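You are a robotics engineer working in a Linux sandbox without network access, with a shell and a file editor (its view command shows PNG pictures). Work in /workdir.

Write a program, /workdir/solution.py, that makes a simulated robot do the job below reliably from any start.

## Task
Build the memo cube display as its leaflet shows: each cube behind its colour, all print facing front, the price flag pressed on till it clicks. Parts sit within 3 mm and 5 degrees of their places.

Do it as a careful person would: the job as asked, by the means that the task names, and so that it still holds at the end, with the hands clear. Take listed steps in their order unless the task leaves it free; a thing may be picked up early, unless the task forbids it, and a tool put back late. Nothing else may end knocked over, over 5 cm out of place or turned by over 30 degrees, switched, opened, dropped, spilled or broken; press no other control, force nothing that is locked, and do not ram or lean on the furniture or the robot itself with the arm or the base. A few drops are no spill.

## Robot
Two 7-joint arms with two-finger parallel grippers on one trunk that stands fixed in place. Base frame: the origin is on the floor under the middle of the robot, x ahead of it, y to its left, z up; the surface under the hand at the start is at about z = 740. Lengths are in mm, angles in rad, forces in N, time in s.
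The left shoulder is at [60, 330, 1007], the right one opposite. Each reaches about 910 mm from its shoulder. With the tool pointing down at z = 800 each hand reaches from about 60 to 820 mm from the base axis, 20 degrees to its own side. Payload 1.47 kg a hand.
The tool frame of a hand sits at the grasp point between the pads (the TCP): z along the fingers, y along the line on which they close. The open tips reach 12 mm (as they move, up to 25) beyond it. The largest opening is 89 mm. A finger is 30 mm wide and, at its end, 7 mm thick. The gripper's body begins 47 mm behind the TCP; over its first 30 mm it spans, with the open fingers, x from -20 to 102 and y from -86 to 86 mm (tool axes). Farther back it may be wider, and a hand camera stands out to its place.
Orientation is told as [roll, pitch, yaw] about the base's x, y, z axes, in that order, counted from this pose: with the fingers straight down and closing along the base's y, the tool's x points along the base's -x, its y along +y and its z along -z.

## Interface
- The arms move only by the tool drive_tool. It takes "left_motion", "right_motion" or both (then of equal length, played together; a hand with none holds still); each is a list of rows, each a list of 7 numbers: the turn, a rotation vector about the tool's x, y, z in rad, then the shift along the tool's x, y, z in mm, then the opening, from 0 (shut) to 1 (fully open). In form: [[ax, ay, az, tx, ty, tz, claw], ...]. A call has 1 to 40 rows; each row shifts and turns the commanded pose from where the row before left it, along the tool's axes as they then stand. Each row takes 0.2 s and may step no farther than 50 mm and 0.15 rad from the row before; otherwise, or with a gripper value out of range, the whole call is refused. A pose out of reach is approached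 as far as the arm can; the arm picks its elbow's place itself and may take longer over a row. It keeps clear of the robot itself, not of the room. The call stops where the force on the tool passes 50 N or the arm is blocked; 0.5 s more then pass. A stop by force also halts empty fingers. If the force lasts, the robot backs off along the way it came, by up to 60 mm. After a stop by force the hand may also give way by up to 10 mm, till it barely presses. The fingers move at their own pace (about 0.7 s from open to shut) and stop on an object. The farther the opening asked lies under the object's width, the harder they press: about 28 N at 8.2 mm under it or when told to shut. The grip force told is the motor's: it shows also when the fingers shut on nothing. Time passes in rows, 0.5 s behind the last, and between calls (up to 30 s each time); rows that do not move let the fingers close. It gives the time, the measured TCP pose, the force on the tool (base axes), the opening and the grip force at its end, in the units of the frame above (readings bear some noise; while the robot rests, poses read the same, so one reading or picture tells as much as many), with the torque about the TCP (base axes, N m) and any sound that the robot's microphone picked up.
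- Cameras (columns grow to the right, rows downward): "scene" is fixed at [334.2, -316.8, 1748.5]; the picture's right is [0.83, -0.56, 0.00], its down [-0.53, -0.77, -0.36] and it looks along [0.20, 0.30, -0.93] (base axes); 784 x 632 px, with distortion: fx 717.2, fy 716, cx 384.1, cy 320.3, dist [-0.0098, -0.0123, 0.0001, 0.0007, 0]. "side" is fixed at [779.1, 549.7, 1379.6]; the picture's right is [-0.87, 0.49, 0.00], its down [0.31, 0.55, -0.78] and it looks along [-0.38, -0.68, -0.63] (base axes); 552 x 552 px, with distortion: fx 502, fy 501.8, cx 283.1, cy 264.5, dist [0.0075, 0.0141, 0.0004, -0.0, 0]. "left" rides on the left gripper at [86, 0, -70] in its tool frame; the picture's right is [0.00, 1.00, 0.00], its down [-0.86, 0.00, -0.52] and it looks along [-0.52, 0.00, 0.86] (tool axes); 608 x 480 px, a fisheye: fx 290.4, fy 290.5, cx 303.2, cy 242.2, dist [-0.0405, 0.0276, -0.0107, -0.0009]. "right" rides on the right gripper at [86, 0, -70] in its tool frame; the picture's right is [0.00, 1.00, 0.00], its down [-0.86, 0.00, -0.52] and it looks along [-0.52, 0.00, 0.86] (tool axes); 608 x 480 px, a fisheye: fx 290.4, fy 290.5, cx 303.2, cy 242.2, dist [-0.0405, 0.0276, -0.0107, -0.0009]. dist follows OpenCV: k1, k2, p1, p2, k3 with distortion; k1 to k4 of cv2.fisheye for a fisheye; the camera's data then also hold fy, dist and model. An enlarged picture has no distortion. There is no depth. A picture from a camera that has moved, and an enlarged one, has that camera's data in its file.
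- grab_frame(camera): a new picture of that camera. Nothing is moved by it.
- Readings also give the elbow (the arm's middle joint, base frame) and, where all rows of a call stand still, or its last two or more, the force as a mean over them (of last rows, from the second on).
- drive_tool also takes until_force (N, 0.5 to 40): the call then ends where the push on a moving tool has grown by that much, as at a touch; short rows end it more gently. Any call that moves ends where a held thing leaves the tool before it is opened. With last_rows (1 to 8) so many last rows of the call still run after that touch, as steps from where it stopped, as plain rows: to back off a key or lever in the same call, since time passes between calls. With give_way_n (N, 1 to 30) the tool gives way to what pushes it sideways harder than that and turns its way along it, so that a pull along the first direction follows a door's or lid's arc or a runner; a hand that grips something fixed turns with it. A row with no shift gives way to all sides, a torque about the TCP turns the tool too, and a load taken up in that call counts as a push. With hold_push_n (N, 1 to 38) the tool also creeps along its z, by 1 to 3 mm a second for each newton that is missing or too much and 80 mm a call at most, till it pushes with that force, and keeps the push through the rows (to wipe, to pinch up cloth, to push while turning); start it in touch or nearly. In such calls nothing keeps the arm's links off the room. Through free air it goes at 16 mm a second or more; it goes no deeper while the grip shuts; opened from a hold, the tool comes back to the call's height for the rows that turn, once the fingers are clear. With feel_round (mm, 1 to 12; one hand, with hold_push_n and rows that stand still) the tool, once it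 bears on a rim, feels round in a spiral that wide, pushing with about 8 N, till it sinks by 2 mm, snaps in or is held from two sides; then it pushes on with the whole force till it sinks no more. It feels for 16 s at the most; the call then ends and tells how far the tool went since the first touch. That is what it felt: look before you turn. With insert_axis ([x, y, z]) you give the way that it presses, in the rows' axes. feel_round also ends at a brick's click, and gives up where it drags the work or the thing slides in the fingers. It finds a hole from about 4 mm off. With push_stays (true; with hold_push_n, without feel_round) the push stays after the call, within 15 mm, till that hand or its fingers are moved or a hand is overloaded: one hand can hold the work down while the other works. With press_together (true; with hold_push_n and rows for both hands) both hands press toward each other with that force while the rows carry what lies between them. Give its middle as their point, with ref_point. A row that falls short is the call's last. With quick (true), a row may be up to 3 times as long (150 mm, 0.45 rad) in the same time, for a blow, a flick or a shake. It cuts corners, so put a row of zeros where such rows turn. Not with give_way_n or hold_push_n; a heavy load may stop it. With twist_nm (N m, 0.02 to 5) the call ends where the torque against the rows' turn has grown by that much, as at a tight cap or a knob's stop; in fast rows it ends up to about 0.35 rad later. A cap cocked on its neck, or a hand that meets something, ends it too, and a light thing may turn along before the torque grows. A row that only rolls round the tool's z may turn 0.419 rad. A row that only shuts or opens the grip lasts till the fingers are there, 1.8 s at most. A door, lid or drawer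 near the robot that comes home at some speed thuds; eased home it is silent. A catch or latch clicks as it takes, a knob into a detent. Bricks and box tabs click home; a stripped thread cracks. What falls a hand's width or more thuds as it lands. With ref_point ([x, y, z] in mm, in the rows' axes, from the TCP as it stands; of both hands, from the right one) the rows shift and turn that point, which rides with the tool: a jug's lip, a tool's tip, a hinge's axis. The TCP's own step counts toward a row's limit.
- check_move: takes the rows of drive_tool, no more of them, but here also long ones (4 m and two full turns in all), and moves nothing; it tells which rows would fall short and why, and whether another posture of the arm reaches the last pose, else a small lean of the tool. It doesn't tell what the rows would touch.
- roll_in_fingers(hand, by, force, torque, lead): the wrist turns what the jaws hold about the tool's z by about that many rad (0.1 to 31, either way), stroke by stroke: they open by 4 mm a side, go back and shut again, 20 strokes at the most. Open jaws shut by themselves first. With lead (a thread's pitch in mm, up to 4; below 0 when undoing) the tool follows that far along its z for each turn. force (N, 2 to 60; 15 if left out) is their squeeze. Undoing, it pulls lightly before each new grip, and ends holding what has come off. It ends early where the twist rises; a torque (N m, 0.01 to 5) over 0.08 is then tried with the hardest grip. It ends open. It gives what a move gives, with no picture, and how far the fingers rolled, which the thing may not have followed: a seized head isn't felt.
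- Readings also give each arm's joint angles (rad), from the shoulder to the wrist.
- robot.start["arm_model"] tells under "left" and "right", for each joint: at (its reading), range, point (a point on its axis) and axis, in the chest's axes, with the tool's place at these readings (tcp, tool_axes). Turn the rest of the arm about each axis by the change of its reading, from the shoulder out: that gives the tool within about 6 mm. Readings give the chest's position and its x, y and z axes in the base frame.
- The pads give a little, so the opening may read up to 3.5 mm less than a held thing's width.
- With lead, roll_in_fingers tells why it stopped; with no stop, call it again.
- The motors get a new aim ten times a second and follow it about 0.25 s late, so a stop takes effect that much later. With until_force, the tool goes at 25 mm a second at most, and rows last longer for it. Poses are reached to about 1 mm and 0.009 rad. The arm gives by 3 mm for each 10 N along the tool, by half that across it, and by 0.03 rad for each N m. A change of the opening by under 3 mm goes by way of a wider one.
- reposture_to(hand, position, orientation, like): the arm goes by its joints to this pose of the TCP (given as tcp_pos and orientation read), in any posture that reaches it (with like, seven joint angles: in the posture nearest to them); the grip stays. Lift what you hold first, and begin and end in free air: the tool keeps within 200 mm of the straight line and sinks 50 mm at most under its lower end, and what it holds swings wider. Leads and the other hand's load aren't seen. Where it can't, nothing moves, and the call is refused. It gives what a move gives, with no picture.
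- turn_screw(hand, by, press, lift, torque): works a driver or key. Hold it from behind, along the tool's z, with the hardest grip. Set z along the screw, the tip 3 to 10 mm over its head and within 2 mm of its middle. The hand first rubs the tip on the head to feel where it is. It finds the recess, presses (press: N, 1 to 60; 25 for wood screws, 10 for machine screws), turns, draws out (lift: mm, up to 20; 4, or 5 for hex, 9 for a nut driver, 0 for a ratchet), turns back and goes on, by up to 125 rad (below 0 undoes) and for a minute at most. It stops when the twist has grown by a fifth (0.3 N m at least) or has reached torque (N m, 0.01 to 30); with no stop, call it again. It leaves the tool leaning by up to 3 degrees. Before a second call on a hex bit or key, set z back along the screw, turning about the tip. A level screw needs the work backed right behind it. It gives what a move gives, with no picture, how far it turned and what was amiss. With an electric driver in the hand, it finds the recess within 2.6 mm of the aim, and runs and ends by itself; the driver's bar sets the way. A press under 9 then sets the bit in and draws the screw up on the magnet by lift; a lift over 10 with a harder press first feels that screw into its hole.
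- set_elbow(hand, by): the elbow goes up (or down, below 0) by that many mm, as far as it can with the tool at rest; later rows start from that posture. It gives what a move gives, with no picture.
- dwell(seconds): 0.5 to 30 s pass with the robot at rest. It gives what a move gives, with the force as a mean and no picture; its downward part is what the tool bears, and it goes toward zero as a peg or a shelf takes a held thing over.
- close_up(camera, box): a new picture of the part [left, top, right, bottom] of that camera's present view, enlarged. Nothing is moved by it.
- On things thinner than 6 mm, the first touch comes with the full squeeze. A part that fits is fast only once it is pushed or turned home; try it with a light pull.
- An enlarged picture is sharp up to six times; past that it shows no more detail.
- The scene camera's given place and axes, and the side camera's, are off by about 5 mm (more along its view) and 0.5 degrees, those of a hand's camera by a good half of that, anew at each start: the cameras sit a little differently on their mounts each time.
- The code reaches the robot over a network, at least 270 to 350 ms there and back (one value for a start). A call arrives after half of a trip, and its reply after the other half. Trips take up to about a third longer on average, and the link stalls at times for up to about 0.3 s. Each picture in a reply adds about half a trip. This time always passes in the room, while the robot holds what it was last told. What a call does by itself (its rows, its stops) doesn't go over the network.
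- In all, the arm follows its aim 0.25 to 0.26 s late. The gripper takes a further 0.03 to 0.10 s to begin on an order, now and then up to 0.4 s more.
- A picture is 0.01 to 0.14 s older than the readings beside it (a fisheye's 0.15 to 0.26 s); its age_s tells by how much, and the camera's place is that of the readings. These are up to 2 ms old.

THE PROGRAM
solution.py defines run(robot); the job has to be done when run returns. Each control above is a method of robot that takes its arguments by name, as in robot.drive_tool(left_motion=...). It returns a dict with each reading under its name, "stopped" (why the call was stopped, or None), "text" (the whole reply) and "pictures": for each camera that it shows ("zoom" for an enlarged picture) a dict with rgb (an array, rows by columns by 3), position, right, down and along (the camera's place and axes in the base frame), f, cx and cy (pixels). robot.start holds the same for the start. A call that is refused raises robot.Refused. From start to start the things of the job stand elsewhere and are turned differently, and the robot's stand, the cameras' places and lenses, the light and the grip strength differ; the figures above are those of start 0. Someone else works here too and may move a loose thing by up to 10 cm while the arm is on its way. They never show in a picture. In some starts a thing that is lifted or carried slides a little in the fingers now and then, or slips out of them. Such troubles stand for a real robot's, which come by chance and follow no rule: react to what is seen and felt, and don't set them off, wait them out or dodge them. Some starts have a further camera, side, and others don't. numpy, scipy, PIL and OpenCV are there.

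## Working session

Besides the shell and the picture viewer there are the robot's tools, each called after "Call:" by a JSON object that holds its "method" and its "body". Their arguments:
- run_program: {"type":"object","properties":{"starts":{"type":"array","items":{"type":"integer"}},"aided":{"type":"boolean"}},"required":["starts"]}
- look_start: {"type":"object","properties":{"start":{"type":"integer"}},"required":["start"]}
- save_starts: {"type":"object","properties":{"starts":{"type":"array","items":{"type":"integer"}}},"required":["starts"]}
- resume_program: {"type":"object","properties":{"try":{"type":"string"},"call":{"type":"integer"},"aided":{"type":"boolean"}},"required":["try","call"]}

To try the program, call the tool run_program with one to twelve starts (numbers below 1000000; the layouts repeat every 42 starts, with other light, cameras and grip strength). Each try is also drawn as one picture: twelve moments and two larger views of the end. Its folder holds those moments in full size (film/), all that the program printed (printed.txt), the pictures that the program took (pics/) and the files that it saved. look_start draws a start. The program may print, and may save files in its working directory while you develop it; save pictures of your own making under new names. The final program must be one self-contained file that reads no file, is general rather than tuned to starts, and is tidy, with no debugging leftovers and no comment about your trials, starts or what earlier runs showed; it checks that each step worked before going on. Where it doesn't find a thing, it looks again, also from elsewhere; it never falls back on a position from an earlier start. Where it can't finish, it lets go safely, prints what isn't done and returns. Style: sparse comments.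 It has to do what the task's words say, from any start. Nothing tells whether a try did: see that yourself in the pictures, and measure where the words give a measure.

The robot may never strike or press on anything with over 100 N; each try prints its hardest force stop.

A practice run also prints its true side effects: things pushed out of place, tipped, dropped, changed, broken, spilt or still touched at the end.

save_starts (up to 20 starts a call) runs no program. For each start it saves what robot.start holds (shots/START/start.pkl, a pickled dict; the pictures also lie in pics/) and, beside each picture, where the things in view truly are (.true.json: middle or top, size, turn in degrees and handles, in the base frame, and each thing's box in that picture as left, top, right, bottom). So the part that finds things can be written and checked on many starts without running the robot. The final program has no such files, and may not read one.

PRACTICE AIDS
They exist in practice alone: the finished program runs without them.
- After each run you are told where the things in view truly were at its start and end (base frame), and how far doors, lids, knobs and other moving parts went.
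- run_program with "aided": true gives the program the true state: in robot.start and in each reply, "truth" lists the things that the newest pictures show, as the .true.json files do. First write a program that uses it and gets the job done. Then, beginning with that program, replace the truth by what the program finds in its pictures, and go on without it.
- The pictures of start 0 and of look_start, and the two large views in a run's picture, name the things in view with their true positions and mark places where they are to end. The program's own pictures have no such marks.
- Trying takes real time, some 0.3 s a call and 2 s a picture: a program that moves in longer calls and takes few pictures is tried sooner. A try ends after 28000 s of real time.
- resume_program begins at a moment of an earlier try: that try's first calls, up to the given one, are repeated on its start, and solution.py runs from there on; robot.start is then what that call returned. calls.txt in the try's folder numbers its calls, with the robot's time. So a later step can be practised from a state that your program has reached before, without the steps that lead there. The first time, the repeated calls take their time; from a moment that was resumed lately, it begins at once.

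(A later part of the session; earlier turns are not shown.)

```bash
cd /workdir && wc -l src/*.py dev/*.py && cat src/10_geom.py src/20_view.py
```

```text
   244 src/10_geom.py
   248 src/20_view.py
   131 src/30_find.py
   223 src/40_rig.py
   518 src/50_job.py
    25 dev/c1.py
    40 dev/c2.py
    23 dev/c3.py
    29 dev/col.py
    22 dev/col2.py
    54 dev/dbg.py
    31 dev/dv.py
    41 dev/e1.py
    22 dev/e2.py
    12 dev/f1.py
    17 dev/f2.py
    13 dev/m1.py
     5 dev/m2.py
    21 dev/rect.py
    28 dev/s1.py
     7 dev/s2.py
    10 dev/sheet.py
     9 dev/show.py
  1418 dev/sol.py
     7 dev/t1.py
    17 dev/t2.py
     9 dev/t3.py
    14 dev/tile.py
     6 dev/truth.py
    68 dev/xlib.py
  3312 total
"""Builds the memo cube display: dividers, fence, cubes, header board, price flag."""
import contextlib
import functools
import itertools

import cv2
import numpy as np
from scipy.spatial import ConvexHull
from scipy.spatial.transform import Rotation

PI = np.pi
UP = np.array([0.0, 0.0, 1.0])


# ---------------------------------------------------------------- poses

def pose(at=(0, 0, 0), turn=(0, 0, 0)):
    T = np.eye(4)
    T[:3, :3] = Rotation.from_rotvec(turn).as_matrix()
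    T[:3, 3] = at
    return T


def shift(x=0.0, y=0.0, z=0.0):
    return pose((x, y, z))


def turn(x=0.0, y=0.0, z=0.0):
    return pose(turn=(x, y, z))


def inv(T):
    out = np.eye(4)
    out[:3, :3] = T[:3, :3].T
    out[:3, 3] = -T[:3, :3].T @ T[:3, 3]
    return out


def apply(T, points):
    return np.asarray(points, float) @ T[:3, :3].T + T[:3, 3]


def rotvec(T):
    return Rotation.from_matrix(T[:3, :3]).as_rotvec()


def yaw_of(T):
    return np.arctan2(T[1, 0], T[0, 0])


def norm(v):
    return np.linalg.norm(v, axis=-1)


def unit(v):
    return v / np.maximum(norm(v), 1e-9)[..., None]


def wrap(angle):
    return (angle + PI) % (2 * PI) - PI


def level(T):
    return pose(T[:3, 3], (0, 0, yaw_of(T)))


def between(A, B, share):
    D = inv(A) @ B
    return A @ pose(D[:3, 3] * share, rotvec(D) * share)


def grid(*axes):
    return np.stack(np.meshgrid(*axes, indexing='ij'), -1).astype(float)


def apart(A, B):
    """Distance and angle between two poses."""
    D = inv(A) @ B
    return norm(D[:3, 3]), norm(rotvec(D))


# ---------------------------------------------------------------- shapes

def box(x0, x1, y0, y1, z0, z1):
    return np.array(list(itertools.product((x0, x1), (y0, y1), (z0, z1))), float)


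def slab(outline, half=1.5):
    """A plate in the x-z plane; a third number gives a corner's own half thickness."""
    return np.array([(p[0], side * (p[2] if len(p) > 2 else half), p[1])
                     for p in outline for side in (-1, 1)], float)


class Shape:
    """A union of convex pieces, with sample points on its edges and faces."""

    def __init__(self, name, pieces, colours=(), step=2.0):
        self.name, self.pieces, self.colours = name, pieces, colours
        self.thickness = np.ptp(pieces[-1][:, 1])
        self.corners = np.vstack(pieces)
        self.low, self.high = self.corners.min(0), self.corners.max(0)
        self.middle, self.radius = (self.low + self.high) / 2, norm(self.high - self.low) / 2
        hulls = [ConvexHull(p) for p in pieces]
        planes = [np.unique(h.equations.round(6), axis=0) for h in hulls]
        self.planes = np.vstack(planes)
        self.first = np.cumsum([0] + [len(p) for p in planes[:-1]])
        edges = np.vstack([self._edge_samples(h, step) for h in hulls])
        edges = edges[(self.depths(edges[:, :3]) < 0.1).sum(1) == 1]
        self.points, self.tangents, self.normal_a, self.normal_b = np.split(edges, 4, axis=1)
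        self.sharp = (self.normal_a * self.normal_b).sum(1) < 0.6
        faces = np.vstack([self._face_samples(h, 2.5 * step) for h in hulls])
        faces = faces[self.depths(faces[:, :3] + 0.2 * faces[:, 3:]).min(1) > 0]
        self.skin, self.skin_normals = faces[:, :3], faces[:, 3:]

    @staticmethod
    def _edge_samples(hull, step):
        rows = []
        for i, corners in enumerate(hull.simplices):
            for k, j in enumerate(hull.neighbors[i]):
                a, b = hull.equations[i, :3], hull.equations[j, :3]
                if j > i and a @ b < 0.999:
                    p, q = hull.points[np.delete(corners, k)]
                    n = max(1, round(norm(q - p) / step))
                    rows += [[*(p + (q - p) * (m + 0.5) / n), *unit(q - p), *a, *b] for m in range(n)]
        return np.array(rows)

    @staticmethod
    def _face_samples(hull, step):
        rows, rng = [], np.random.default_rng(0)
        for corners, plane in zip(hull.points[hull.simplices], hull.equations):
            area = norm(np.cross(corners[1] - corners[0], corners[2] - corners[0])) / 2
            for weights in rng.dirichlet((1, 1, 1), int(area / step ** 2 + rng.random())):
                rows.append([*(weights @ corners), *plane[:3]])
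        return np.array(rows).reshape(-1, 6)

    def depths(self, points):
        """How far each point lies outside each piece (negative inside)."""
        return np.maximum.reduceat(points @ self.planes[:, :3].T + self.planes[:, 3], self.first, axis=1)

    def hides(self, points, eye, grow=-0.05):
        """Which points this shape hides from the eye; both in the shape's frame."""
        normals = self.planes[:, :3].astype(np.float32)
        start = points.astype(np.float32) @ normals.T + np.float32(self.planes[:, 3] - grow)
        change = np.float32(normals @ eye + self.planes[:, 3] - grow) - start
        at = -start / np.where(np.abs(change) < 1e-6, 1e-6, change)
        enter = np.maximum.reduceat(np.where(change < -1e-6, at, 0), self.first, axis=1)
        leave = np.minimum.reduceat(np.where(change < -1e-6, 1, at), self.first, axis=1)
        return (np.maximum(enter, 0) < np.minimum(leave, 1)).any(1)


# Each part's frame: origin under its middle, x to the right and y to the back as seen from its front.
TABLE = 740.0
PITCH, FLOOR, RIM, SLOT_FLOOR = 55.55, 11.0, 35.0, 8.0
FENCE_Y, BACK_Y, HEADER_Y, SLOT_Y = -37.5, 16.6, 42.45, (-46.8, 24.0)
TAB_X, HEADER_TOP = 65.0, 115.0


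def make_base():
    end, wall, front, back, foot = 118.5, 109.85, -52.0, 52.5, 3.0
    pieces = [box(-end, end, front, back, foot, SLOT_FLOOR), box(-wall, wall, front, SLOT_Y[0], SLOT_FLOOR, FLOOR),
              box(-wall, wall, SLOT_Y[1], HEADER_Y - 2, SLOT_FLOOR, RIM),
              box(-wall, wall, HEADER_Y + 2, back, SLOT_FLOOR, RIM)]
    sides = [-wall, -PITCH - 2, -PITCH + 2, -2, 2, PITCH - 2, PITCH + 2, wall]
    for x0, x1 in zip(sides[::2], sides[1::2]):
        pieces += [box(x0, x1, SLOT_Y[0], BACK_Y, SLOT_FLOOR, FLOOR), box(x0, x1, BACK_Y, SLOT_Y[1], SLOT_FLOOR, RIM)]
    for side in (-1, 1):
        pieces += [box(side * wall, side * end, front, FENCE_Y - 2, SLOT_FLOOR, RIM),
                   box(side * wall, side * end, FENCE_Y + 2, back, SLOT_FLOOR, RIM),
                   box(side * 114.2, side * end, FENCE_Y - 2, FENCE_Y + 2, SLOT_FLOOR, RIM),
                   box(side * 100.5, side * wall, HEADER_Y - 2, HEADER_Y + 2, SLOT_FLOOR, RIM)]
    return Shape('base', pieces, ('white', 'grey'), 3.0)


def make_divider():
    """Its x runs from the back end to the notched front end."""
    return Shape('divider', [
        slab([(-33.7, 0, 0.6), (33.7, 0, 0.6), (35, 2), (35, 15), (-35, 15), (-35, 2)]),
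        slab([(-35, 15), (24.5, 15), (24.5, 29), (22.5, 33), (-35, 33)]),
        slab([(28.5, 15), (35, 15), (35, 33), (30.5, 33), (28.5, 29)])], ('dark', 'grey'), 1.5)


def make_fence():
    sides = [-113.5, -PITCH - 2, -PITCH + 2, -2, 2, PITCH - 2, PITCH + 2, 113.5]
    pieces = [box(-113.5, 113.5, -1.5, 1.5, 12, 24)]
    for x0, x1 in zip(sides[::2], sides[1::2]):
        pieces.append(slab([(x0 + 1.6, 0), (x1 - 1.6, 0), (x1, 3), (x1, 12), (x0, 12), (x0, 3)]))
    return Shape('fence', pieces, ('dark', 'grey'))


def make_header():
    tab = slab([(-10, 0), (10, 0), (10, 7), (8.2, 10, 0.6), (-8.2, 10, 0.6), (-10, 7)]) + (TAB_X, 0, HEADER_TOP)
    board = slab([(-98.5, 0, 0.6), (98.5, 0, 0.6), (100, 2), (100, HEADER_TOP), (-100, HEADER_TOP), (-100, 2)])
    return Shape('header', [board, tab], ('teal',), 2.5)


def make_flag():
    angles = np.linspace(-1.16, PI + 1.16, 24)
    return Shape('flag', [box(-16, 16, -9, 9, 0, 18),
                          slab([(24 * np.cos(a), 40 + 24 * np.sin(a)) for a in angles])], ('orange',), 1.5)


BASE, DIVIDER, FENCE, HEADER, FLAG = make_base(), make_divider(), make_fence(), make_header(), make_flag()
COLOURS = ('yellow', 'blue', 'green', 'pink')
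CUBES = {c: Shape(c + ' cube', [box(-25.3, 25.3, -25.3, 25.3, 0.2, 49.8)], (c,)) for c in COLOURS}
# The piece of its holder that hides a plate's foot, in the plate's frame.
HOLDERS = {shape: Shape('holder', [box(-half, half, side * 2, side * 19, -6, top) for side in (-1, 1)], step=6.0)
           for shape, half, top in ((DIVIDER, 27.5, 10), (FENCE, 85, 12), (HEADER, 85, 12))}
BAYS = (-83.45, -27.8, 27.8, 83.45)

# Where a part shows which way it faces: the notch, the patches, the lettering.
MARKS = {DIVIDER: grid(np.arange(21, 32, 0.4), [-1.6, 1.6], range(22, 27)),
         FENCE: grid(range(-108, 109, 2), [-1.6], [15, 17, 19]),
         HEADER: grid(range(-70, 71, 2), [-1.6], range(82, 104, 3)),
         FLAG: grid(np.arange(-15, 15, 0.7), [-1.6], range(34, 47))}
MARKS = {shape: points.reshape(-1, 3) for shape, points in MARKS.items()}


def fingertip(width):
    """How far the tips reach beyond the TCP at this opening."""
    return np.sqrt(55.0 ** 2 - (width / 2 - 8.5) ** 2) - 29.6


@functools.lru_cache(None)
def hand_shape(width):
    """The gripper in its tool frame; the pads come first, the hand camera last."""
    tip, gap = fingertip(width), width / 2
    swing = gap * 0.8
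    pads, links = [], []
    for side in (-1, 1):
        pads.append(box(-16, 16, side * gap, side * (gap + 6), tip - 42, tip))
        links += [box(-8.5, 8.5, side * (gap + 6), side * (gap + 13), tip - 44, tip - 8),
                  np.array([(x, side * y, z) for x in (-12, 12) for y, z in
                            [(gap + 1, tip - 42), (gap + 14, tip - 36), (gap + 23, tip - 51), (53 + swing, tip - 57 - swing / 3),
                             (53 + swing, tip - 66 - swing / 3), (45, -85), (8, -60)]])]
    body = [np.vstack([box(-20, 22, -53, 53, -47, -47), box(-22, 37, -53, 53, -125, -125)]),
            box(-46, -20, -20, 20, -118, -78), box(-45, 45, -45, 45, -290, -125),
            np.vstack([box(72, 102, -15, 15, -90, -58), box(25, 35, -6, 6, -118, -106)])]
    return Shape('hand', pads + links + body, step=2.5)


@functools.lru_cache(None)
def fingers_shape(width):
    """The gripper as its own camera sees it."""
    return Shape('fingers', hand_shape(width).pieces[:7], step=20.0)


# ---------------------------------------------------------------- pictures

# Against the table's wood: log red/green, log blue/green, and the range of the log brightness.
TINTS = {'wood': [(0, 0, -0.5, 0.4), (0.07, -0.08, -0.8, 0.2), (-0.06, 0.08, 0, 0.4)],
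         'white': [(-0.22, 0.3, 0.2, 1.2)],
         'grey': [(-0.22, 0.3, -0.3, 0)],
         'dark': [(-0.2, 0.27, -3, -0.5), (-0.1, 0.13, -3, -0.8)],
         'yellow': [(-0.16, -0.33, -0.4, 0.6), (-0.17, -0.12, 0.25, 0.8)],
         'blue': [(-0.55, 0.41, -0.2, 0.7)],
         'green': [(-0.39, 0.03, -0.3, 0.7)],
         'pink': [(0.22, 0.31, -0.3, 0.7), (0.02, 0.31, 0.4, 0.9)],
         'orange': [(0.45, -0.25, -0.9, 0.4), (0.3, -0.02, -0.6, 0.5), (0.5, -0.55, -0.9, 0.2)],
         'teal': [(-0.8, 0.26, -1.4, 0.1), (-0.5, 0.22, -1.2, -0.3)],
         'other': [(-0.6, 1.1, -1.5, 0.3), (1.0, 0.3, -1.5, 0.2), (0.6, 0.25, -1.5, -0.1), (-0.9, -0.3, -1.5, 0)]}


class Camera:
    """What a camera's pictures share: the lens, the correction of its place and how the wood looks."""

    def __init__(self, name, picture):
        self.name, self.lens, self.mount = name, picture, np.eye(4)
        view = View(picture, self)
        table = grid(range(300, 760, 12), range(-460, 300, 12), [TABLE]).reshape(-1, 3)
        self.wood = np.median(np.log(sample(view.smooth(1), view.project(table[view.sees(table)])) + 4), axis=0)


class View:
    def __init__(self, picture, camera):
        self.camera = camera
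        self.rgb = np.asarray(picture['rgb'])
        self.height, self.width = self.rgb.shape[:2]
        self.stated = np.eye(4)
        axes = np.column_stack([picture['right'], picture['down'], picture['along']])
        self.stated[:3, :3] = Rotation.from_matrix(axes).as_matrix()
        self.stated[:3, 3] = picture['position']
        self.focal = np.array([picture['f'], picture.get('fy', picture['f'])], float)
        self.centre = np.array([picture['cx'], picture['cy']], float)
        self.model, self.dist = picture.get('model'), np.array(picture.get('dist', ()), float)
        self.blockers = []
        self._smooth = {}

    @property
    def pose(self):
        return self.stated @ self.camera.mount

    @property
    def eye(self):
        return self.pose[:3, 3]

    def pixels(self, local):
        side = np.maximum(norm(local[..., :2]), 1e-9)[..., None]
        if self.model == 'fisheye':
            angle = np.arctan2(side, local[..., 2:])
            flat = local[..., :2] / side * angle * np.polyval([*self.dist[::-1], 1], np.minimum(angle, 1.4) ** 2)
        else:
            flat = local[..., :2] / np.maximum(local[..., 2:], 1e-3)
            if self.model:
                r2 = np.minimum((flat ** 2).sum(-1, keepdims=True), 1.5)
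                flat = flat * (1 + self.dist[0] * r2 + self.dist[1] * r2 ** 2)
        return flat * self.focal + self.centre

    def project(self, points):
        return self.pixels(apply(inv(self.pose), points))

    def rays(self, pixels):
        flat = (np.asarray(pixels, float) - self.centre) / self.focal
        size = np.maximum(norm(flat), 1e-9)[..., None]
        ideal = size.copy()
        if self.model:
            terms = [*self.dist[::-1], 1] if self.model == 'fisheye' else [self.dist[1], self.dist[0], 1]
            for _ in range(5):
                ideal = size / np.polyval(terms, np.minimum(ideal, 1.4) ** 2)
        angle = ideal if self.model == 'fisheye' else np.arctan(ideal)
        return np.concatenate([flat / size * np.sin(angle), np.cos(angle)], -1) @ self.pose[:3, :3].T

    def on_level(self, pixels, z):
        rays = self.rays(pixels)
        return self.eye + rays * ((z - self.eye[2]) / np.minimum(rays[..., 2], -1e-3))[..., None]

    def inside(self, pixels, margin=3):
        ok = ((pixels >= margin) & (pixels < np.array([self.width, self.height]) - 1 - margin)).all(-1)
        if self.model == 'fisheye':
            ok &= norm((pixels - self.centre) / self.focal) < 1.0
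        return ok

    def scale(self, point):
        """Pixels to the millimetre at that point."""
        across = self.pose[:3, 0]
        return norm(self.project(point + across) - self.project(point))

    def smooth(self, sigma):
        sigma = round(2 * sigma) / 2
        if sigma not in self._smooth:
            self._smooth[sigma] = cv2.GaussianBlur(self.rgb.astype(np.float32), (0, 0), sigma)
        return self._smooth[sigma]

    def tints(self):
        d = np.log(self.smooth(1) + 4) - self.camera.wood
        red, blue, light = d[..., 0] - d[..., 1], d[..., 2] - d[..., 1], d.mean(-1)
        return np.argmin([np.min([(red - r) ** 2 + (blue - b) ** 2 + 0.3 * (light - light.clip(low, high)) ** 2
                                  for r, b, low, high in kinds], axis=0) for kinds in TINTS.values()], axis=0)

    def shows(self, colours, points):
        """How far each point lies on one of these colours, 0 to 1."""
        mask = np.isin(self.tints, [list(TINTS).index(c) for c in colours])
        return sample(mask.astype(np.float32), self.project(points))

    def sees(self, points, others=(), margin=-0.05):
        """Which points lie in the picture and are hidden neither by a hand nor by the other things."""
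        ok, sight = self.inside(self.project(points)), unit(points - self.eye)
        for shape, T, grow in self.blockers + [(s, T, margin) for s, T in others]:
            toward = apply(T, shape.middle) - self.eye
            near = ok & (norm(np.cross(sight, toward)) < shape.radius + 2 * grow)
            if near.any():
                ok[near] = ~shape.hides(apply(inv(T), points[near]), apply(inv(T), self.eye), grow)
        return ok


def sample(image, pixels):
    flat = np.asarray(pixels, np.float32).reshape(-1, 2)
    rows = -(-len(flat) // 1024)
    grid = np.zeros((rows * 1024, 2), np.float32)
    grid[:len(flat)] = flat
    out = cv2.remap(image, grid.reshape(rows, 1024, 2), None, cv2.INTER_LINEAR, borderMode=cv2.BORDER_REPLICATE)
    return out.reshape(rows * 1024, *image.shape[2:])[:len(flat)].reshape(*np.shape(pixels)[:-1], *image.shape[2:])


class Outline:
    """The edges of a posed shape that one view shows."""

    def __init__(self, view, shape, T, others=()):
        self.view = view
        sight = unit(apply(inv(T), view.eye) - shape.points)
        a, b = (shape.normal_a * sight).sum(1), (shape.normal_b * sight).sum(1)
        rim = a * b <= 0
        ok = (rim | shape.sharp) & (np.maximum(a, b) > 0.02) & (np.abs((shape.tangents * sight).sum(1)) < 0.97)
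        ok[ok] = view.sees(apply(T, shape.points[ok]), [(shape, T), *others])
        self.points, self.rim, self.count = shape.points[ok], rim[ok], int(ok.sum())
        world = apply(T, self.points)
        self.pixels = view.project(world)
        self.along = unit(view.project(world + 0.1 * shape.tangents[ok] @ T[:3, :3].T) - self.pixels)
        self.across = self.along[:, ::-1] * [1, -1]
        outward = view.project(world + 0.1 * (shape.normal_a + shape.normal_b)[ok] @ T[:3, :3].T) - self.pixels
        self.across *= np.where((outward * self.across).sum(1) < 0, -1, 1)[:, None]
        self.scale = view.scale(apply(T, shape.middle))

    def strength(self, offsets, sigma):
        """How strong an edge the picture has at these offsets across each sample."""
        at = self.pixels[:, None] + offsets[:, None] * self.across[:, None]
        image, step = self.view.smooth(sigma), 0.8 * sigma * self.across[:, None]
        slope = sum(sample(image, at + step + t * self.along[:, None]) - sample(image, at - step + t * self.along[:, None])
                    for t in (-2, 0, 2))
        level = sample(self.view.smooth(5), self.pixels).mean(-1) + 20
        return np.sqrt((slope ** 2).mean(-1)) / (3 * level[:, None])

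    def match(self, reach):
        """For each sample, the offset (px) to the likeliest edge within reach (mm), and its weight."""
        reach = max(reach * self.scale, 2.0)
        offsets = np.arange(-np.ceil(reach) - 1, np.ceil(reach) + 1.1, 0.5)
        g = self.strength(offsets, 1.0)
        left, mid, right = g[:, :-2], g[:, 1:-1], g[:, 2:]
        merit = np.where((mid >= left) & (mid > right) & (mid > 0.025),
                         mid / (mid + 0.15) * np.exp(-(offsets[1:-1] / reach) ** 2), 0)
        rows, best = np.arange(self.count), merit.argmax(1)
        l, m, r = left[rows, best], mid[rows, best], right[rows, best]
        found = offsets[1:-1][best] + 0.25 * (l - r) / np.minimum(l - 2 * m + r, -1e-6)
        valid = merit[rows, best] > 0
        return np.where(valid, found, 0), valid * m / (m + 0.08)


def nudge(values):
    """A small motion: three shifts in mm, three turns in hundredths of a radian."""
    return pose(values[:3], np.asarray(values[3:]) / 100)


def slopes(outline, place, count):
    """How the samples move across their edges (px) with each number that `place` takes."""
    at = [outline.view.pixels(apply(place(step), outline.points)) for step in np.eye(count + 1, count) * 0.01]
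    return np.array([((p - at[-1]) * outline.across).sum(1) / 0.01 for p in at[:-1]]).T


def search(shape, T, views, span, others=(), frame=None):
    """The pose within +-span (a nudge in `frame`, at most three of it free) that best meets the pictures' edges."""
    frame = T if frame is None else frame
    held = inv(frame) @ T
    outlines = [o for o in (Outline(v, shape, T, others) for v in views) if o.count > 10]
    if not outlines:
        return T
    lever = norm(apply(held, shape.corners)).max() / 100
    fine = max(0.7, 1 / max(o.scale for o in outlines), max(span[:3]) / 14)
    steps = [np.linspace(-s, s, 2 * min(14, int(np.ceil(s * (lever if i > 2 else 1) / fine))) + 1)
             for i, s in enumerate(span)]
    tries = grid(*steps).reshape(-1, 6).astype(np.float32)
    score = np.zeros(len(tries))
    for o in outlines:
        some = slice(None, None, 1 + o.count // 350)
        J = slopes(o, lambda x: inv(o.view.pose) @ frame @ nudge(x) @ held, 6)[some].astype(np.float32)
        moves = np.rint(J @ tries.T).astype(int)
        most = min(np.abs(moves).max(), 300)
        g = o.strength(np.arange(-most, most + 1.0), float(np.clip(0.45 * fine * o.scale, 1, 3)))[some]
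        g = g / (g + 0.2)
        score += np.take_along_axis(g, np.clip(moves + most, 0, 2 * most), 1).sum(0) * some.step
    score *= 1 - 0.03 * ((tries / np.maximum(span, 1e-6)) ** 2).sum(1)
    return frame @ nudge(tries[score.argmax()]) @ held


def fit(shape, T, views, slack, others=(), frame=None, reach=2.0, cameras=()):
    """Fits the shape's edges; slack is the spread allowed to each number of a nudge in `frame`.

    The mounts of the named cameras are fitted along. Returns the pose and the share of its edges that were found.
    """
    frame = T if frame is None else frame
    held = inv(frame) @ T
    before = [c.mount for c in cameras]
    stiffness = np.diag(1 / np.maximum([*slack, *[4, 4, 4, 0.8, 0.8, 0.8] * len(cameras)], 1e-3) ** 2)
    x, support = np.zeros(len(stiffness)), 0.0

    def mount(camera, x):
        if camera not in cameras:
            return camera.mount
        i = cameras.index(camera)
        return before[i] @ nudge(x[6 + 6 * i:12 + 6 * i])

    for now in np.geomspace(reach, 0.7, 5 if reach <= 2 else 9):
        rows = []
        for view in views:
            o = Outline(view, shape, T, others)
            if o.count > 5:
                J = slopes(o, lambda d: inv(view.stated @ mount(view.camera, x + d)) @ frame @ nudge((x + d)[:6]) @ held,
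                           len(x))
                rows.append(np.column_stack([J, *o.match(now), np.full((o.count, 2), (o.scale, min(1, 100 / o.count)))]))
        if not rows:
            return T, 0.0
        rows = np.vstack(rows)
        J, (offset, weight, scale, share) = rows[:, :-4], rows[:, -4:].T
        step = np.zeros(len(x))
        for _ in range(5):
            w = share * weight / (1 + ((offset - J @ step) / np.maximum(0.45 * now * scale, 0.8)) ** 2) ** 2
            step = np.linalg.solve((J.T * w) @ J + stiffness, (J.T * w) @ offset - stiffness @ x)
        x += step
        T = frame @ nudge(x[:6]) @ held
        for camera in cameras:
            camera.mount = mount(camera, x)
        support = np.mean((weight > 0.3) & (np.abs(offset - J @ step) < np.maximum(0.4 * scale, 0.8)))
    return T, support
```

```bash
cd /workdir && cat src/30_find.py src/40_rig.py
```

```text
# ---------------------------------------------------------------- finding things

CELL = 2.0
WORKPLACE = np.array([(250, -580), (830, 470)])


def silhouette(shape, T, eye):
    """The outline that a posed shape covers on the table, as seen from the eye."""
    corners = apply(T, shape.corners)
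    if corners[:, 2].min() > TABLE + 4:
        corners[:, 2] = corners[:, 2].clip(TABLE + 18)
    sight = corners - eye
    flat = eye[:2] + sight[:, :2] * ((TABLE - eye[2]) / np.minimum(sight[:, 2], -40))[:, None]
    return cv2.convexHull(flat.astype(np.float32))[:, 0]


def locate(view, shape, rest, others=(), near=None, radius=130.0):
    """Where the view may show this shape, lying as `rest` up to a turn about the vertical: (score, pose), best first."""
    size = 2 * shape.radius
    low, high = WORKPLACE if near is None else (near[:2] - radius, near[:2] + radius)
    origin = np.floor(low - 1.5 * size)
    table = grid(*[np.arange(a, b + 1.5 * size, CELL) for a, b in zip(origin, high)], [TABLE])[:, :, 0]
    coarse = table[::3, ::3]
    seen = view.sees(coarse.reshape(-1, 3), others, 3.0).reshape(coarse.shape[:2]).astype(np.float32)
    seen = cv2.erode(cv2.resize(seen, table.shape[1::-1]), np.ones((3, 3)))
    wood = view.shows(['wood'], table)
    beyond = cv2.blur((1 - wood) * view.inside(view.project(table)), (85, 85)) > 0.8
    beyond = cv2.dilate(beyond.astype(np.uint8), np.ones((61, 61))) * (cv2.blur(wood, (25, 25)) < 0.7)
    own = view.shows(shape.colours, table) * seen * (1 - beyond)
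    inner = cv2.dilate(0.6 * own + (0.4 - 1.4 * wood) * seen * (1 - beyond), np.ones((2, 2)))
    maps = np.dstack([inner, wood * seen - own + 0.4 * (1 - seen)]).astype(np.float32)
    rest = shift(*-apply(rest, shape.middle) * (1, 1, 0)) @ rest
    gain = 1 - (apply(rest, shape.middle)[2] - TABLE) / (view.eye[2] - TABLE)

    def match(at, yaw, slack):
        T = shift(*at) @ turn(z=yaw) @ rest
        outline = (silhouette(shape, T, view.eye) - origin) / CELL
        first, last = np.floor(outline.min(0)).astype(int) - 5, np.ceil(outline.max(0)).astype(int) + 6
        if (first < slack).any() or (last + slack > maps.shape[:2]).any():
            return -1.0, at, yaw
        mask = np.zeros(last - first, np.uint8)
        cv2.fillConvexPoly(mask, np.rint((outline - first)[:, ::-1] * 16).astype(np.int32), 1, cv2.LINE_8, 4)
        away = cv2.distanceTransform(1 - mask, cv2.DIST_L2, 3)
        ring = (away > 1.2) & (away < 4)
        template = np.dstack([mask / mask.sum(), ring / ring.sum()]).astype(np.float32) / 2
        window = maps[first[0] - slack:last[0] + slack, first[1] - slack:last[1] + slack]
        _, score, _, (column, row) = cv2.minMaxLoc(cv2.matchTemplate(window, template, cv2.TM_CCORR))
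        return score, at + (np.array([row, column]) - slack) * CELL * gain, yaw

    by_wood = cv2.blur(wood * seen, (int(size * 0.6) // 2 + 8,) * 2) > 0.15
    spots = view.eye[:2] + (table[(own > 0.5) & by_wood][:, :2] - view.eye[:2]) * gain
    spots = spots[((spots > low) & (spots < high)).all(1)]
    step = 30 + size / 8
    cells, counts = np.unique(np.rint(spots / step), axis=0, return_counts=True)
    turns = np.linspace(0, PI, int(size / 5), endpoint=False)
    rough = [max((match(cell * step, yaw, int(step / CELL * 0.8)) for yaw in turns), key=lambda m: m[0])
             for cell in cells[counts >= 3]]
    found = []
    for score, at, yaw in sorted(rough, key=lambda m: -m[0])[:12]:
        for span in (turns[1], turns[1] / 3):
            score, at, yaw = max((match(at, yaw + d, 4) for d in np.linspace(-span, span, 7)), key=lambda m: m[0])
        found.append((score, shift(*at) @ turn(z=yaw) @ rest))
    found.sort(key=lambda f: -f[0])
    return [(score, T) for i, (score, T) in enumerate(found)
            if all(norm(T[:2, 3] - U[:2, 3]) > 22 for _, U in found[:i])]


def colours_at(views, shape, T, points, others):
    """The log colours, against the wood, of these points of a posed shape, from the view that shows most of them."""
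    world = apply(T, points)
    seen = [view.sees(world, [(shape, T), *others]) for view in views]
    best = int(np.argmax([s.sum() * (1 + 1e-3 * abs(unit(apply(inv(T), v.eye))[1])) for s, v in zip(seen, views)]))
    view = views[best]
    return np.log(sample(view.smooth(1), view.project(world))[seen[best]] + 4) - view.camera.wood


def label_ink(views, cube, T, others):
    """How much ink lies where the label's bold line belongs, for each quarter turn of the cube."""
    spots = grid(np.linspace(-22, 22, 111), np.linspace(-22, 22, 111), [50.1])[:, :, 0]
    ink = np.zeros(spots.shape[:2])
    for view in views:
        world = apply(T, spots)
        light = np.log(sample(view.smooth(0.5), view.project(world)).max(-1) + 4)
        seen = view.sees(world.reshape(-1, 3), [(cube, T), *others]).reshape(ink.shape)
        ink += cv2.morphologyEx(light, cv2.MORPH_BLACKHAT, np.ones((9, 9))) * seen / len(views)
    return [np.rot90(ink, -quarters)[15:96, 58:73].mean() for quarters in range(4)]


def facing(shape, T, views, others):
    """The pose turned so that the print (or the notch) lies where the shape has it."""
    if shape in CUBES.values():
        scores = label_ink(views, shape, T, others)
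    else:
        seen = [colours_at(views, shape, U, MARKS[shape], others) for U in (T, T @ turn(z=PI))]
        scores = [marks.std(0).max() if len(marks) > len(MARKS[shape]) / 5 else 0.2 for marks in seen]
    dbg('facing', shape.name, np.round(scores, 2))
    return T @ turn(z=2 * PI * np.argmax(scores) / len(scores))


def patch_colours(T, views, others):
    """The colours on the fence, from left to right; None if they aren't plain to see."""
    misses = []
    for x in BAYS:
        seen = colours_at(views, FENCE, T, grid(np.arange(x - 14, x + 14), [-1.6], [15, 16.5, 18]).reshape(-1, 3), others)
        if len(seen) < 10:
            return None
        red, green, blue = np.median(seen, axis=0)
        misses.append([np.hypot(red - green - TINTS[c][0][0], blue - green - TINTS[c][0][1]) for c in COLOURS])
    order = min(itertools.permutations(range(4)), key=lambda p: np.choose(p, np.transpose(misses)).sum())
    dbg('patches', order, np.round(np.array(misses, float), 2).tolist())
    return [COLOURS[i] for i in order] if np.choose(order, np.transpose(misses)).mean() < 0.3 else None


class FreeSpace:
    """What the pictures prove of the room between the known things."""

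    def __init__(self, views, known):
        self.maps = []
        for view in views:
            spots = view.on_level(grid(range(0, view.height, 3), range(0, view.width, 3))[..., ::-1], TABLE)
            flat = spots.reshape(-1, 3)
            explained = (view.sees(flat) & ~view.sees(flat, known, 4.0)).reshape(spots.shape[:2]).astype(np.uint8)
            free = cv2.resize(explained, (view.width, view.height), interpolation=cv2.INTER_NEAREST) | (view.tints == 0)
            self.maps.append((view, cv2.distanceTransform(free, cv2.DIST_L2, 3)))

    def room(self, points):
        """The least distance that each point can have from anything unknown."""
        return np.max([sample(away, view.project(points)) * view.inside(view.project(points))
                       * norm(points - view.eye) / view.focal[0] for view, away in self.maps], axis=0)


# ---------------------------------------------------------------- the robot

DOWN = np.diag([-1.0, 1.0, -1.0, 1.0])
OPEN, HIGH = 89.0, 945.0


class Trouble(Exception):
    """A step did not work."""


def tool_at(at, yaw=0.0, lean=0.0):
    """The tool pointing down, its camera looking toward `yaw` and raised by `lean`."""
    return shift(*at) @ turn(z=yaw) @ turn(y=-lean) @ DOWN


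def heading(tool):
    return np.arctan2(-tool[0, 1], tool[1, 1])


def raised(T, by):
    return shift(z=by) @ T


def at_least(T, height):
    return raised(T, max(0.0, height - T[2, 3]))


class Rig:
    """The robot's readings, cameras and arms."""

    def __init__(self, robot):
        self.robot, self.readings = robot, dict(robot.start)
        self.cameras = {name: Camera(name, picture) for name, picture in robot.start['pictures'].items()}
        self.arms = {side: Arm(self, side) for side in ('left', 'right')}

    def call(self, name, **arguments):
        try:
            reply = getattr(self.robot, name)(**arguments)
        except self.robot.Refused as refusal:
            raise Trouble(f'{name} was refused: {refusal}')
        self.readings.update(reply)
        return reply

    def view(self, picture, camera):
        view = View(picture, self.cameras[camera])
        if camera in self.arms:
            view.stated[:3, 3] += self.arms[camera].bias
        for arm in self.arms.values():
            own = arm.side == camera
            shape = (fingers_shape if own else hand_shape)(round(arm.width))
            view.blockers.append((shape, arm.pose, 1.0 if own else 3.0))
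        return view

    def look(self, camera):
        return self.view(self.call('grab_frame', camera=camera)['pictures'][camera], camera)

    def zoom(self, camera, points, margin=12.0):
        """An enlarged picture that holds these points, as far as the camera shows them."""
        blank = View(self.cameras[camera].lens, self.cameras[camera])
        size, reach = np.array([blank.width, blank.height]), np.inf
        if camera in self.arms:
            blank.stated, reach = self.arms[camera].pose @ self.arms[camera].camera, 0.78 * blank.focal[0]
        pixels = np.clip(np.clip(blank.project(points), size / 2 - reach, size / 2 + reach), 0, size)
        half = np.ptp(pixels, axis=0) / 2 + margin * blank.scale(np.mean(points, axis=0))
        half = np.minimum(np.maximum(half, max(half.max() * 0.6, size[0] / 12)), size / 2)
        middle = np.clip((pixels.min(0) + pixels.max(0)) / 2, half, size - half)
        part = [int(v) for v in (*(middle - half), *(middle + half))]
        return self.view(self.call('close_up', camera=camera, box=part)['pictures']['zoom'], camera)


class Arm:
    """One arm; `bias` makes its readings agree with those of the other."""

    def __init__(self, rig, side):
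        self.rig, self.side, self.bias = rig, side, np.zeros(3)
        self.sign = 1 if side == 'left' else -1
        self.shoulder = np.array(rig.readings['chest position']) + rig.readings['arm_model'][side]['point'][0]
        self.camera = inv(self.pose) @ View(rig.cameras[side].lens, None).stated
        self.aim, self.opening, self.load = self.pose, OPEN, None
        self.home = tool_at((300, self.sign * 520, 1080), self.sign * 1.2)

    def reading(self, name):
        return np.array(self.rig.readings[f'{self.side}_{name}'], float)

    @property
    def pose(self):
        T = shift(*self.reading('tcp_pos') + self.bias)
        T[:3, :3] = Rotation.from_euler('xyz', self.reading('orientation')).as_matrix()
        return T @ DOWN

    @property
    def width(self):
        return float(np.clip(self.reading('width'), 0, OPEN))

    def rebias(self, by):
        self.bias, self.aim = self.bias + by, shift(*by) @ self.aim

    def wrist(self, tool):
        return apply(tool, (0, 0, -247)) - self.shoulder

    def spare_reach(self, tool):
        wrist = self.wrist(tool)
        return 645 - np.hypot(norm(wrist[:2]) - 76 * max(-tool[2, 2], 0), wrist[2])

    def within_reach(self, tool):
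        """The pose, drawn toward the shoulder as far as it has to be."""
        while self.spare_reach(tool) < 12:
            tool = shift(*unit(self.wrist(tool)[:2]) * -4) @ tool
        return tool

    def last_joint(self, tool):
        """Where the last joint would stand with the tool there, and the tool's turn on the way."""
        now = self.reading('joint angles')[6]
        forearm = self.wrist(self.aim) + self.shoulder - self.reading('elbow')
        bearings = [np.arctan2(v[1], v[0]) for v in (forearm, self.wrist(tool))]
        swing = wrap(bearings[1] - bearings[0])
        joint = wrap(now + self.sign * (heading(tool) - heading(self.aim) - swing) + 0.1) - 0.1
        return joint, self.sign * (joint - now) + swing

    def strain(self, tool):
        return 12 * max(0, abs(self.last_joint(tool)[0]) - 2.75) + max(0, 25 - self.spare_reach(tool)) / 5

    def drive(self, poses, **options):
        """One call through these poses, a row each; tells why it was stopped, if it was."""
        rows, last = [], self.aim
        for T in poses:
            step, last = inv(last) @ T, T
            rows.append([float(v) for v in (*rotvec(step), *step[:3, 3], np.clip(self.opening / OPEN, 0, 1))])
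        stopped = self.rig.call('drive_tool', **{f'{self.side}_motion': rows}, **options)['stopped']
        if stopped and 'until_force' in options:
            way = unit(last[:3, 3] - self.aim[:3, 3])
            last = shift(*way * (way @ (self.pose - last)[:3, 3])) @ last
        elif stopped or 'hold_push_n' in options:
            last = self.pose
        distance, angle = apart(last, self.pose)
        self.aim = self.pose if distance > 4 + 0.3 * norm(self.reading('ft_force')) or angle > 0.05 else last
        if self.load and self.width < self.load.thickness - 2 - self.load.thickness / 15:
            name, self.load = self.load.name, None
            dbg('LOST', name, self.pose[:3, 3].round(), self.width, tail(self.rig))
            raise Trouble(f'the {name} slipped out of the fingers')
        return stopped

    @staticmethod
    def path(start, goal, step, spin=None):
        """Even steps from start to goal; spin is the turn about the vertical on the way."""
        if spin is None:
            spin = wrap(heading(goal) - heading(start))
        rest = rotvec(inv(turn(z=spin) @ start) @ goal)
        way = goal[:3, 3] - start[:3, 3]
        count = max(1, int(np.ceil(max(norm(way) / step, (abs(spin) + norm(rest)) / 0.14))))
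        poses = [turn(z=spin * t) @ start @ turn(*(rest * t)) for t in np.arange(1, count + 1) / count]
        for i, T in enumerate(poses):
            T[:3, 3] = start[:3, 3] + way * (i + 1) / count
        return poses

    def follow(self, poses, **options):
        """Drives through the poses; tells whether the tool got to the last."""
        for i in range(0, len(poses), 40):
            if self.drive(poses[i:i + 40], **options):
                return False
        distance, angle = apart(poses[-1], self.pose)
        return distance < 6 and angle < 0.05

    def line(self, goal, step=30.0, **options):
        return self.follow(self.path(self.aim, goal, step), **options)

    def travel(self, goal, height=HIGH):
        """Goes up to that height, over to the goal and down; wide turns are made away from the table's back."""
        for attempt in range(4):
            if self.aim[2, 3] > height - 80:
                self.raise_elbow()
            joint, spin = self.last_joint(goal)
            if attempt == 2 and abs(joint) > 2.6:
                spin -= self.sign * np.sign(joint) * 2 * PI
            stops = [at_least(T, height) for T in (self.aim, self.aim, goal, goal)]
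            if abs(spin) > 0.6:
                stops[1:3] = [shift(x=min(0, 540 - T[0, 3])) @ T for T in stops[1:3]]
            poses, last = [], self.aim
            for i, T in enumerate([*map(self.within_reach, stops), goal]):
                if max(apart(last, T)) > 0.01 or i == 2:
                    poses += self.path(last, T, 45.0, spin if i == 2 else None)
                    last = T
            if self.follow(poses + [goal]):
                dbg('  at', self.side[0], goal[:3, 3].round(), round(joint, 2), self.reading('joint angles'), quiet=True)
                return
            dbg('travel short', self.side, goal[:3, 3].round(), apart(goal, self.pose), round(joint, 2), self.reading('joint angles'), self.rig.readings['stopped'])
        raise Trouble(f'the {self.side} hand did not get to {goal[:3, 3].round()}')

    def park(self):
        if apart(self.pose, self.home)[0] > 20:
            self.travel(self.home, HIGH + 40)

    def raise_elbow(self):
        """Brings the elbow back over the line from the shoulder to the wrist."""
        aside = unit(np.cross(self.wrist(self.aim), UP)) @ (self.reading('elbow') - self.shoulder)
        if abs(aside) > 70:
            with contextlib.suppress(Trouble):
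                self.rig.call('set_elbow', hand=self.side, by=300.0)
                self.aim = self.pose
                dbg('  elbow', round(aside), self.reading('joint angles'), quiet=True)

    def settle(self, goal, points):
        """Moves to the goal so that these points (tool frame) stand over their places."""
        self.follow(self.path(self.aim, goal, 15.0) + [goal])
        for gain in (0.8, 0.5, 0.3):
            want, now = apply(goal, points).mean(0), apply(self.pose, points).mean(0)
            twist = rotvec(goal @ inv(self.pose))
            dbg('  settle', (want - now).round(2), (twist * 1000).round(1), quiet=True)
            if norm(want - now) < 0.8 and norm(twist) < 0.009:
                break
            self.line(pose(now + gain * (want - now), gain * twist) @ shift(*-now) @ self.aim)

    def grip(self, opening):
        self.opening = opening
        self.drive([self.aim])

    def watching(self, point, yaw, slope, distance):
        """The tool pose whose camera looks at the point, toward `yaw` and down by `slope`."""
        tool = tool_at((0, 0, 0), yaw, np.arctan2(self.camera[2, 2], -self.camera[0, 2]) - slope)
        tool[:3, 3] = point - apply(tool @ self.camera, (0, 0, distance))
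        return tool
```

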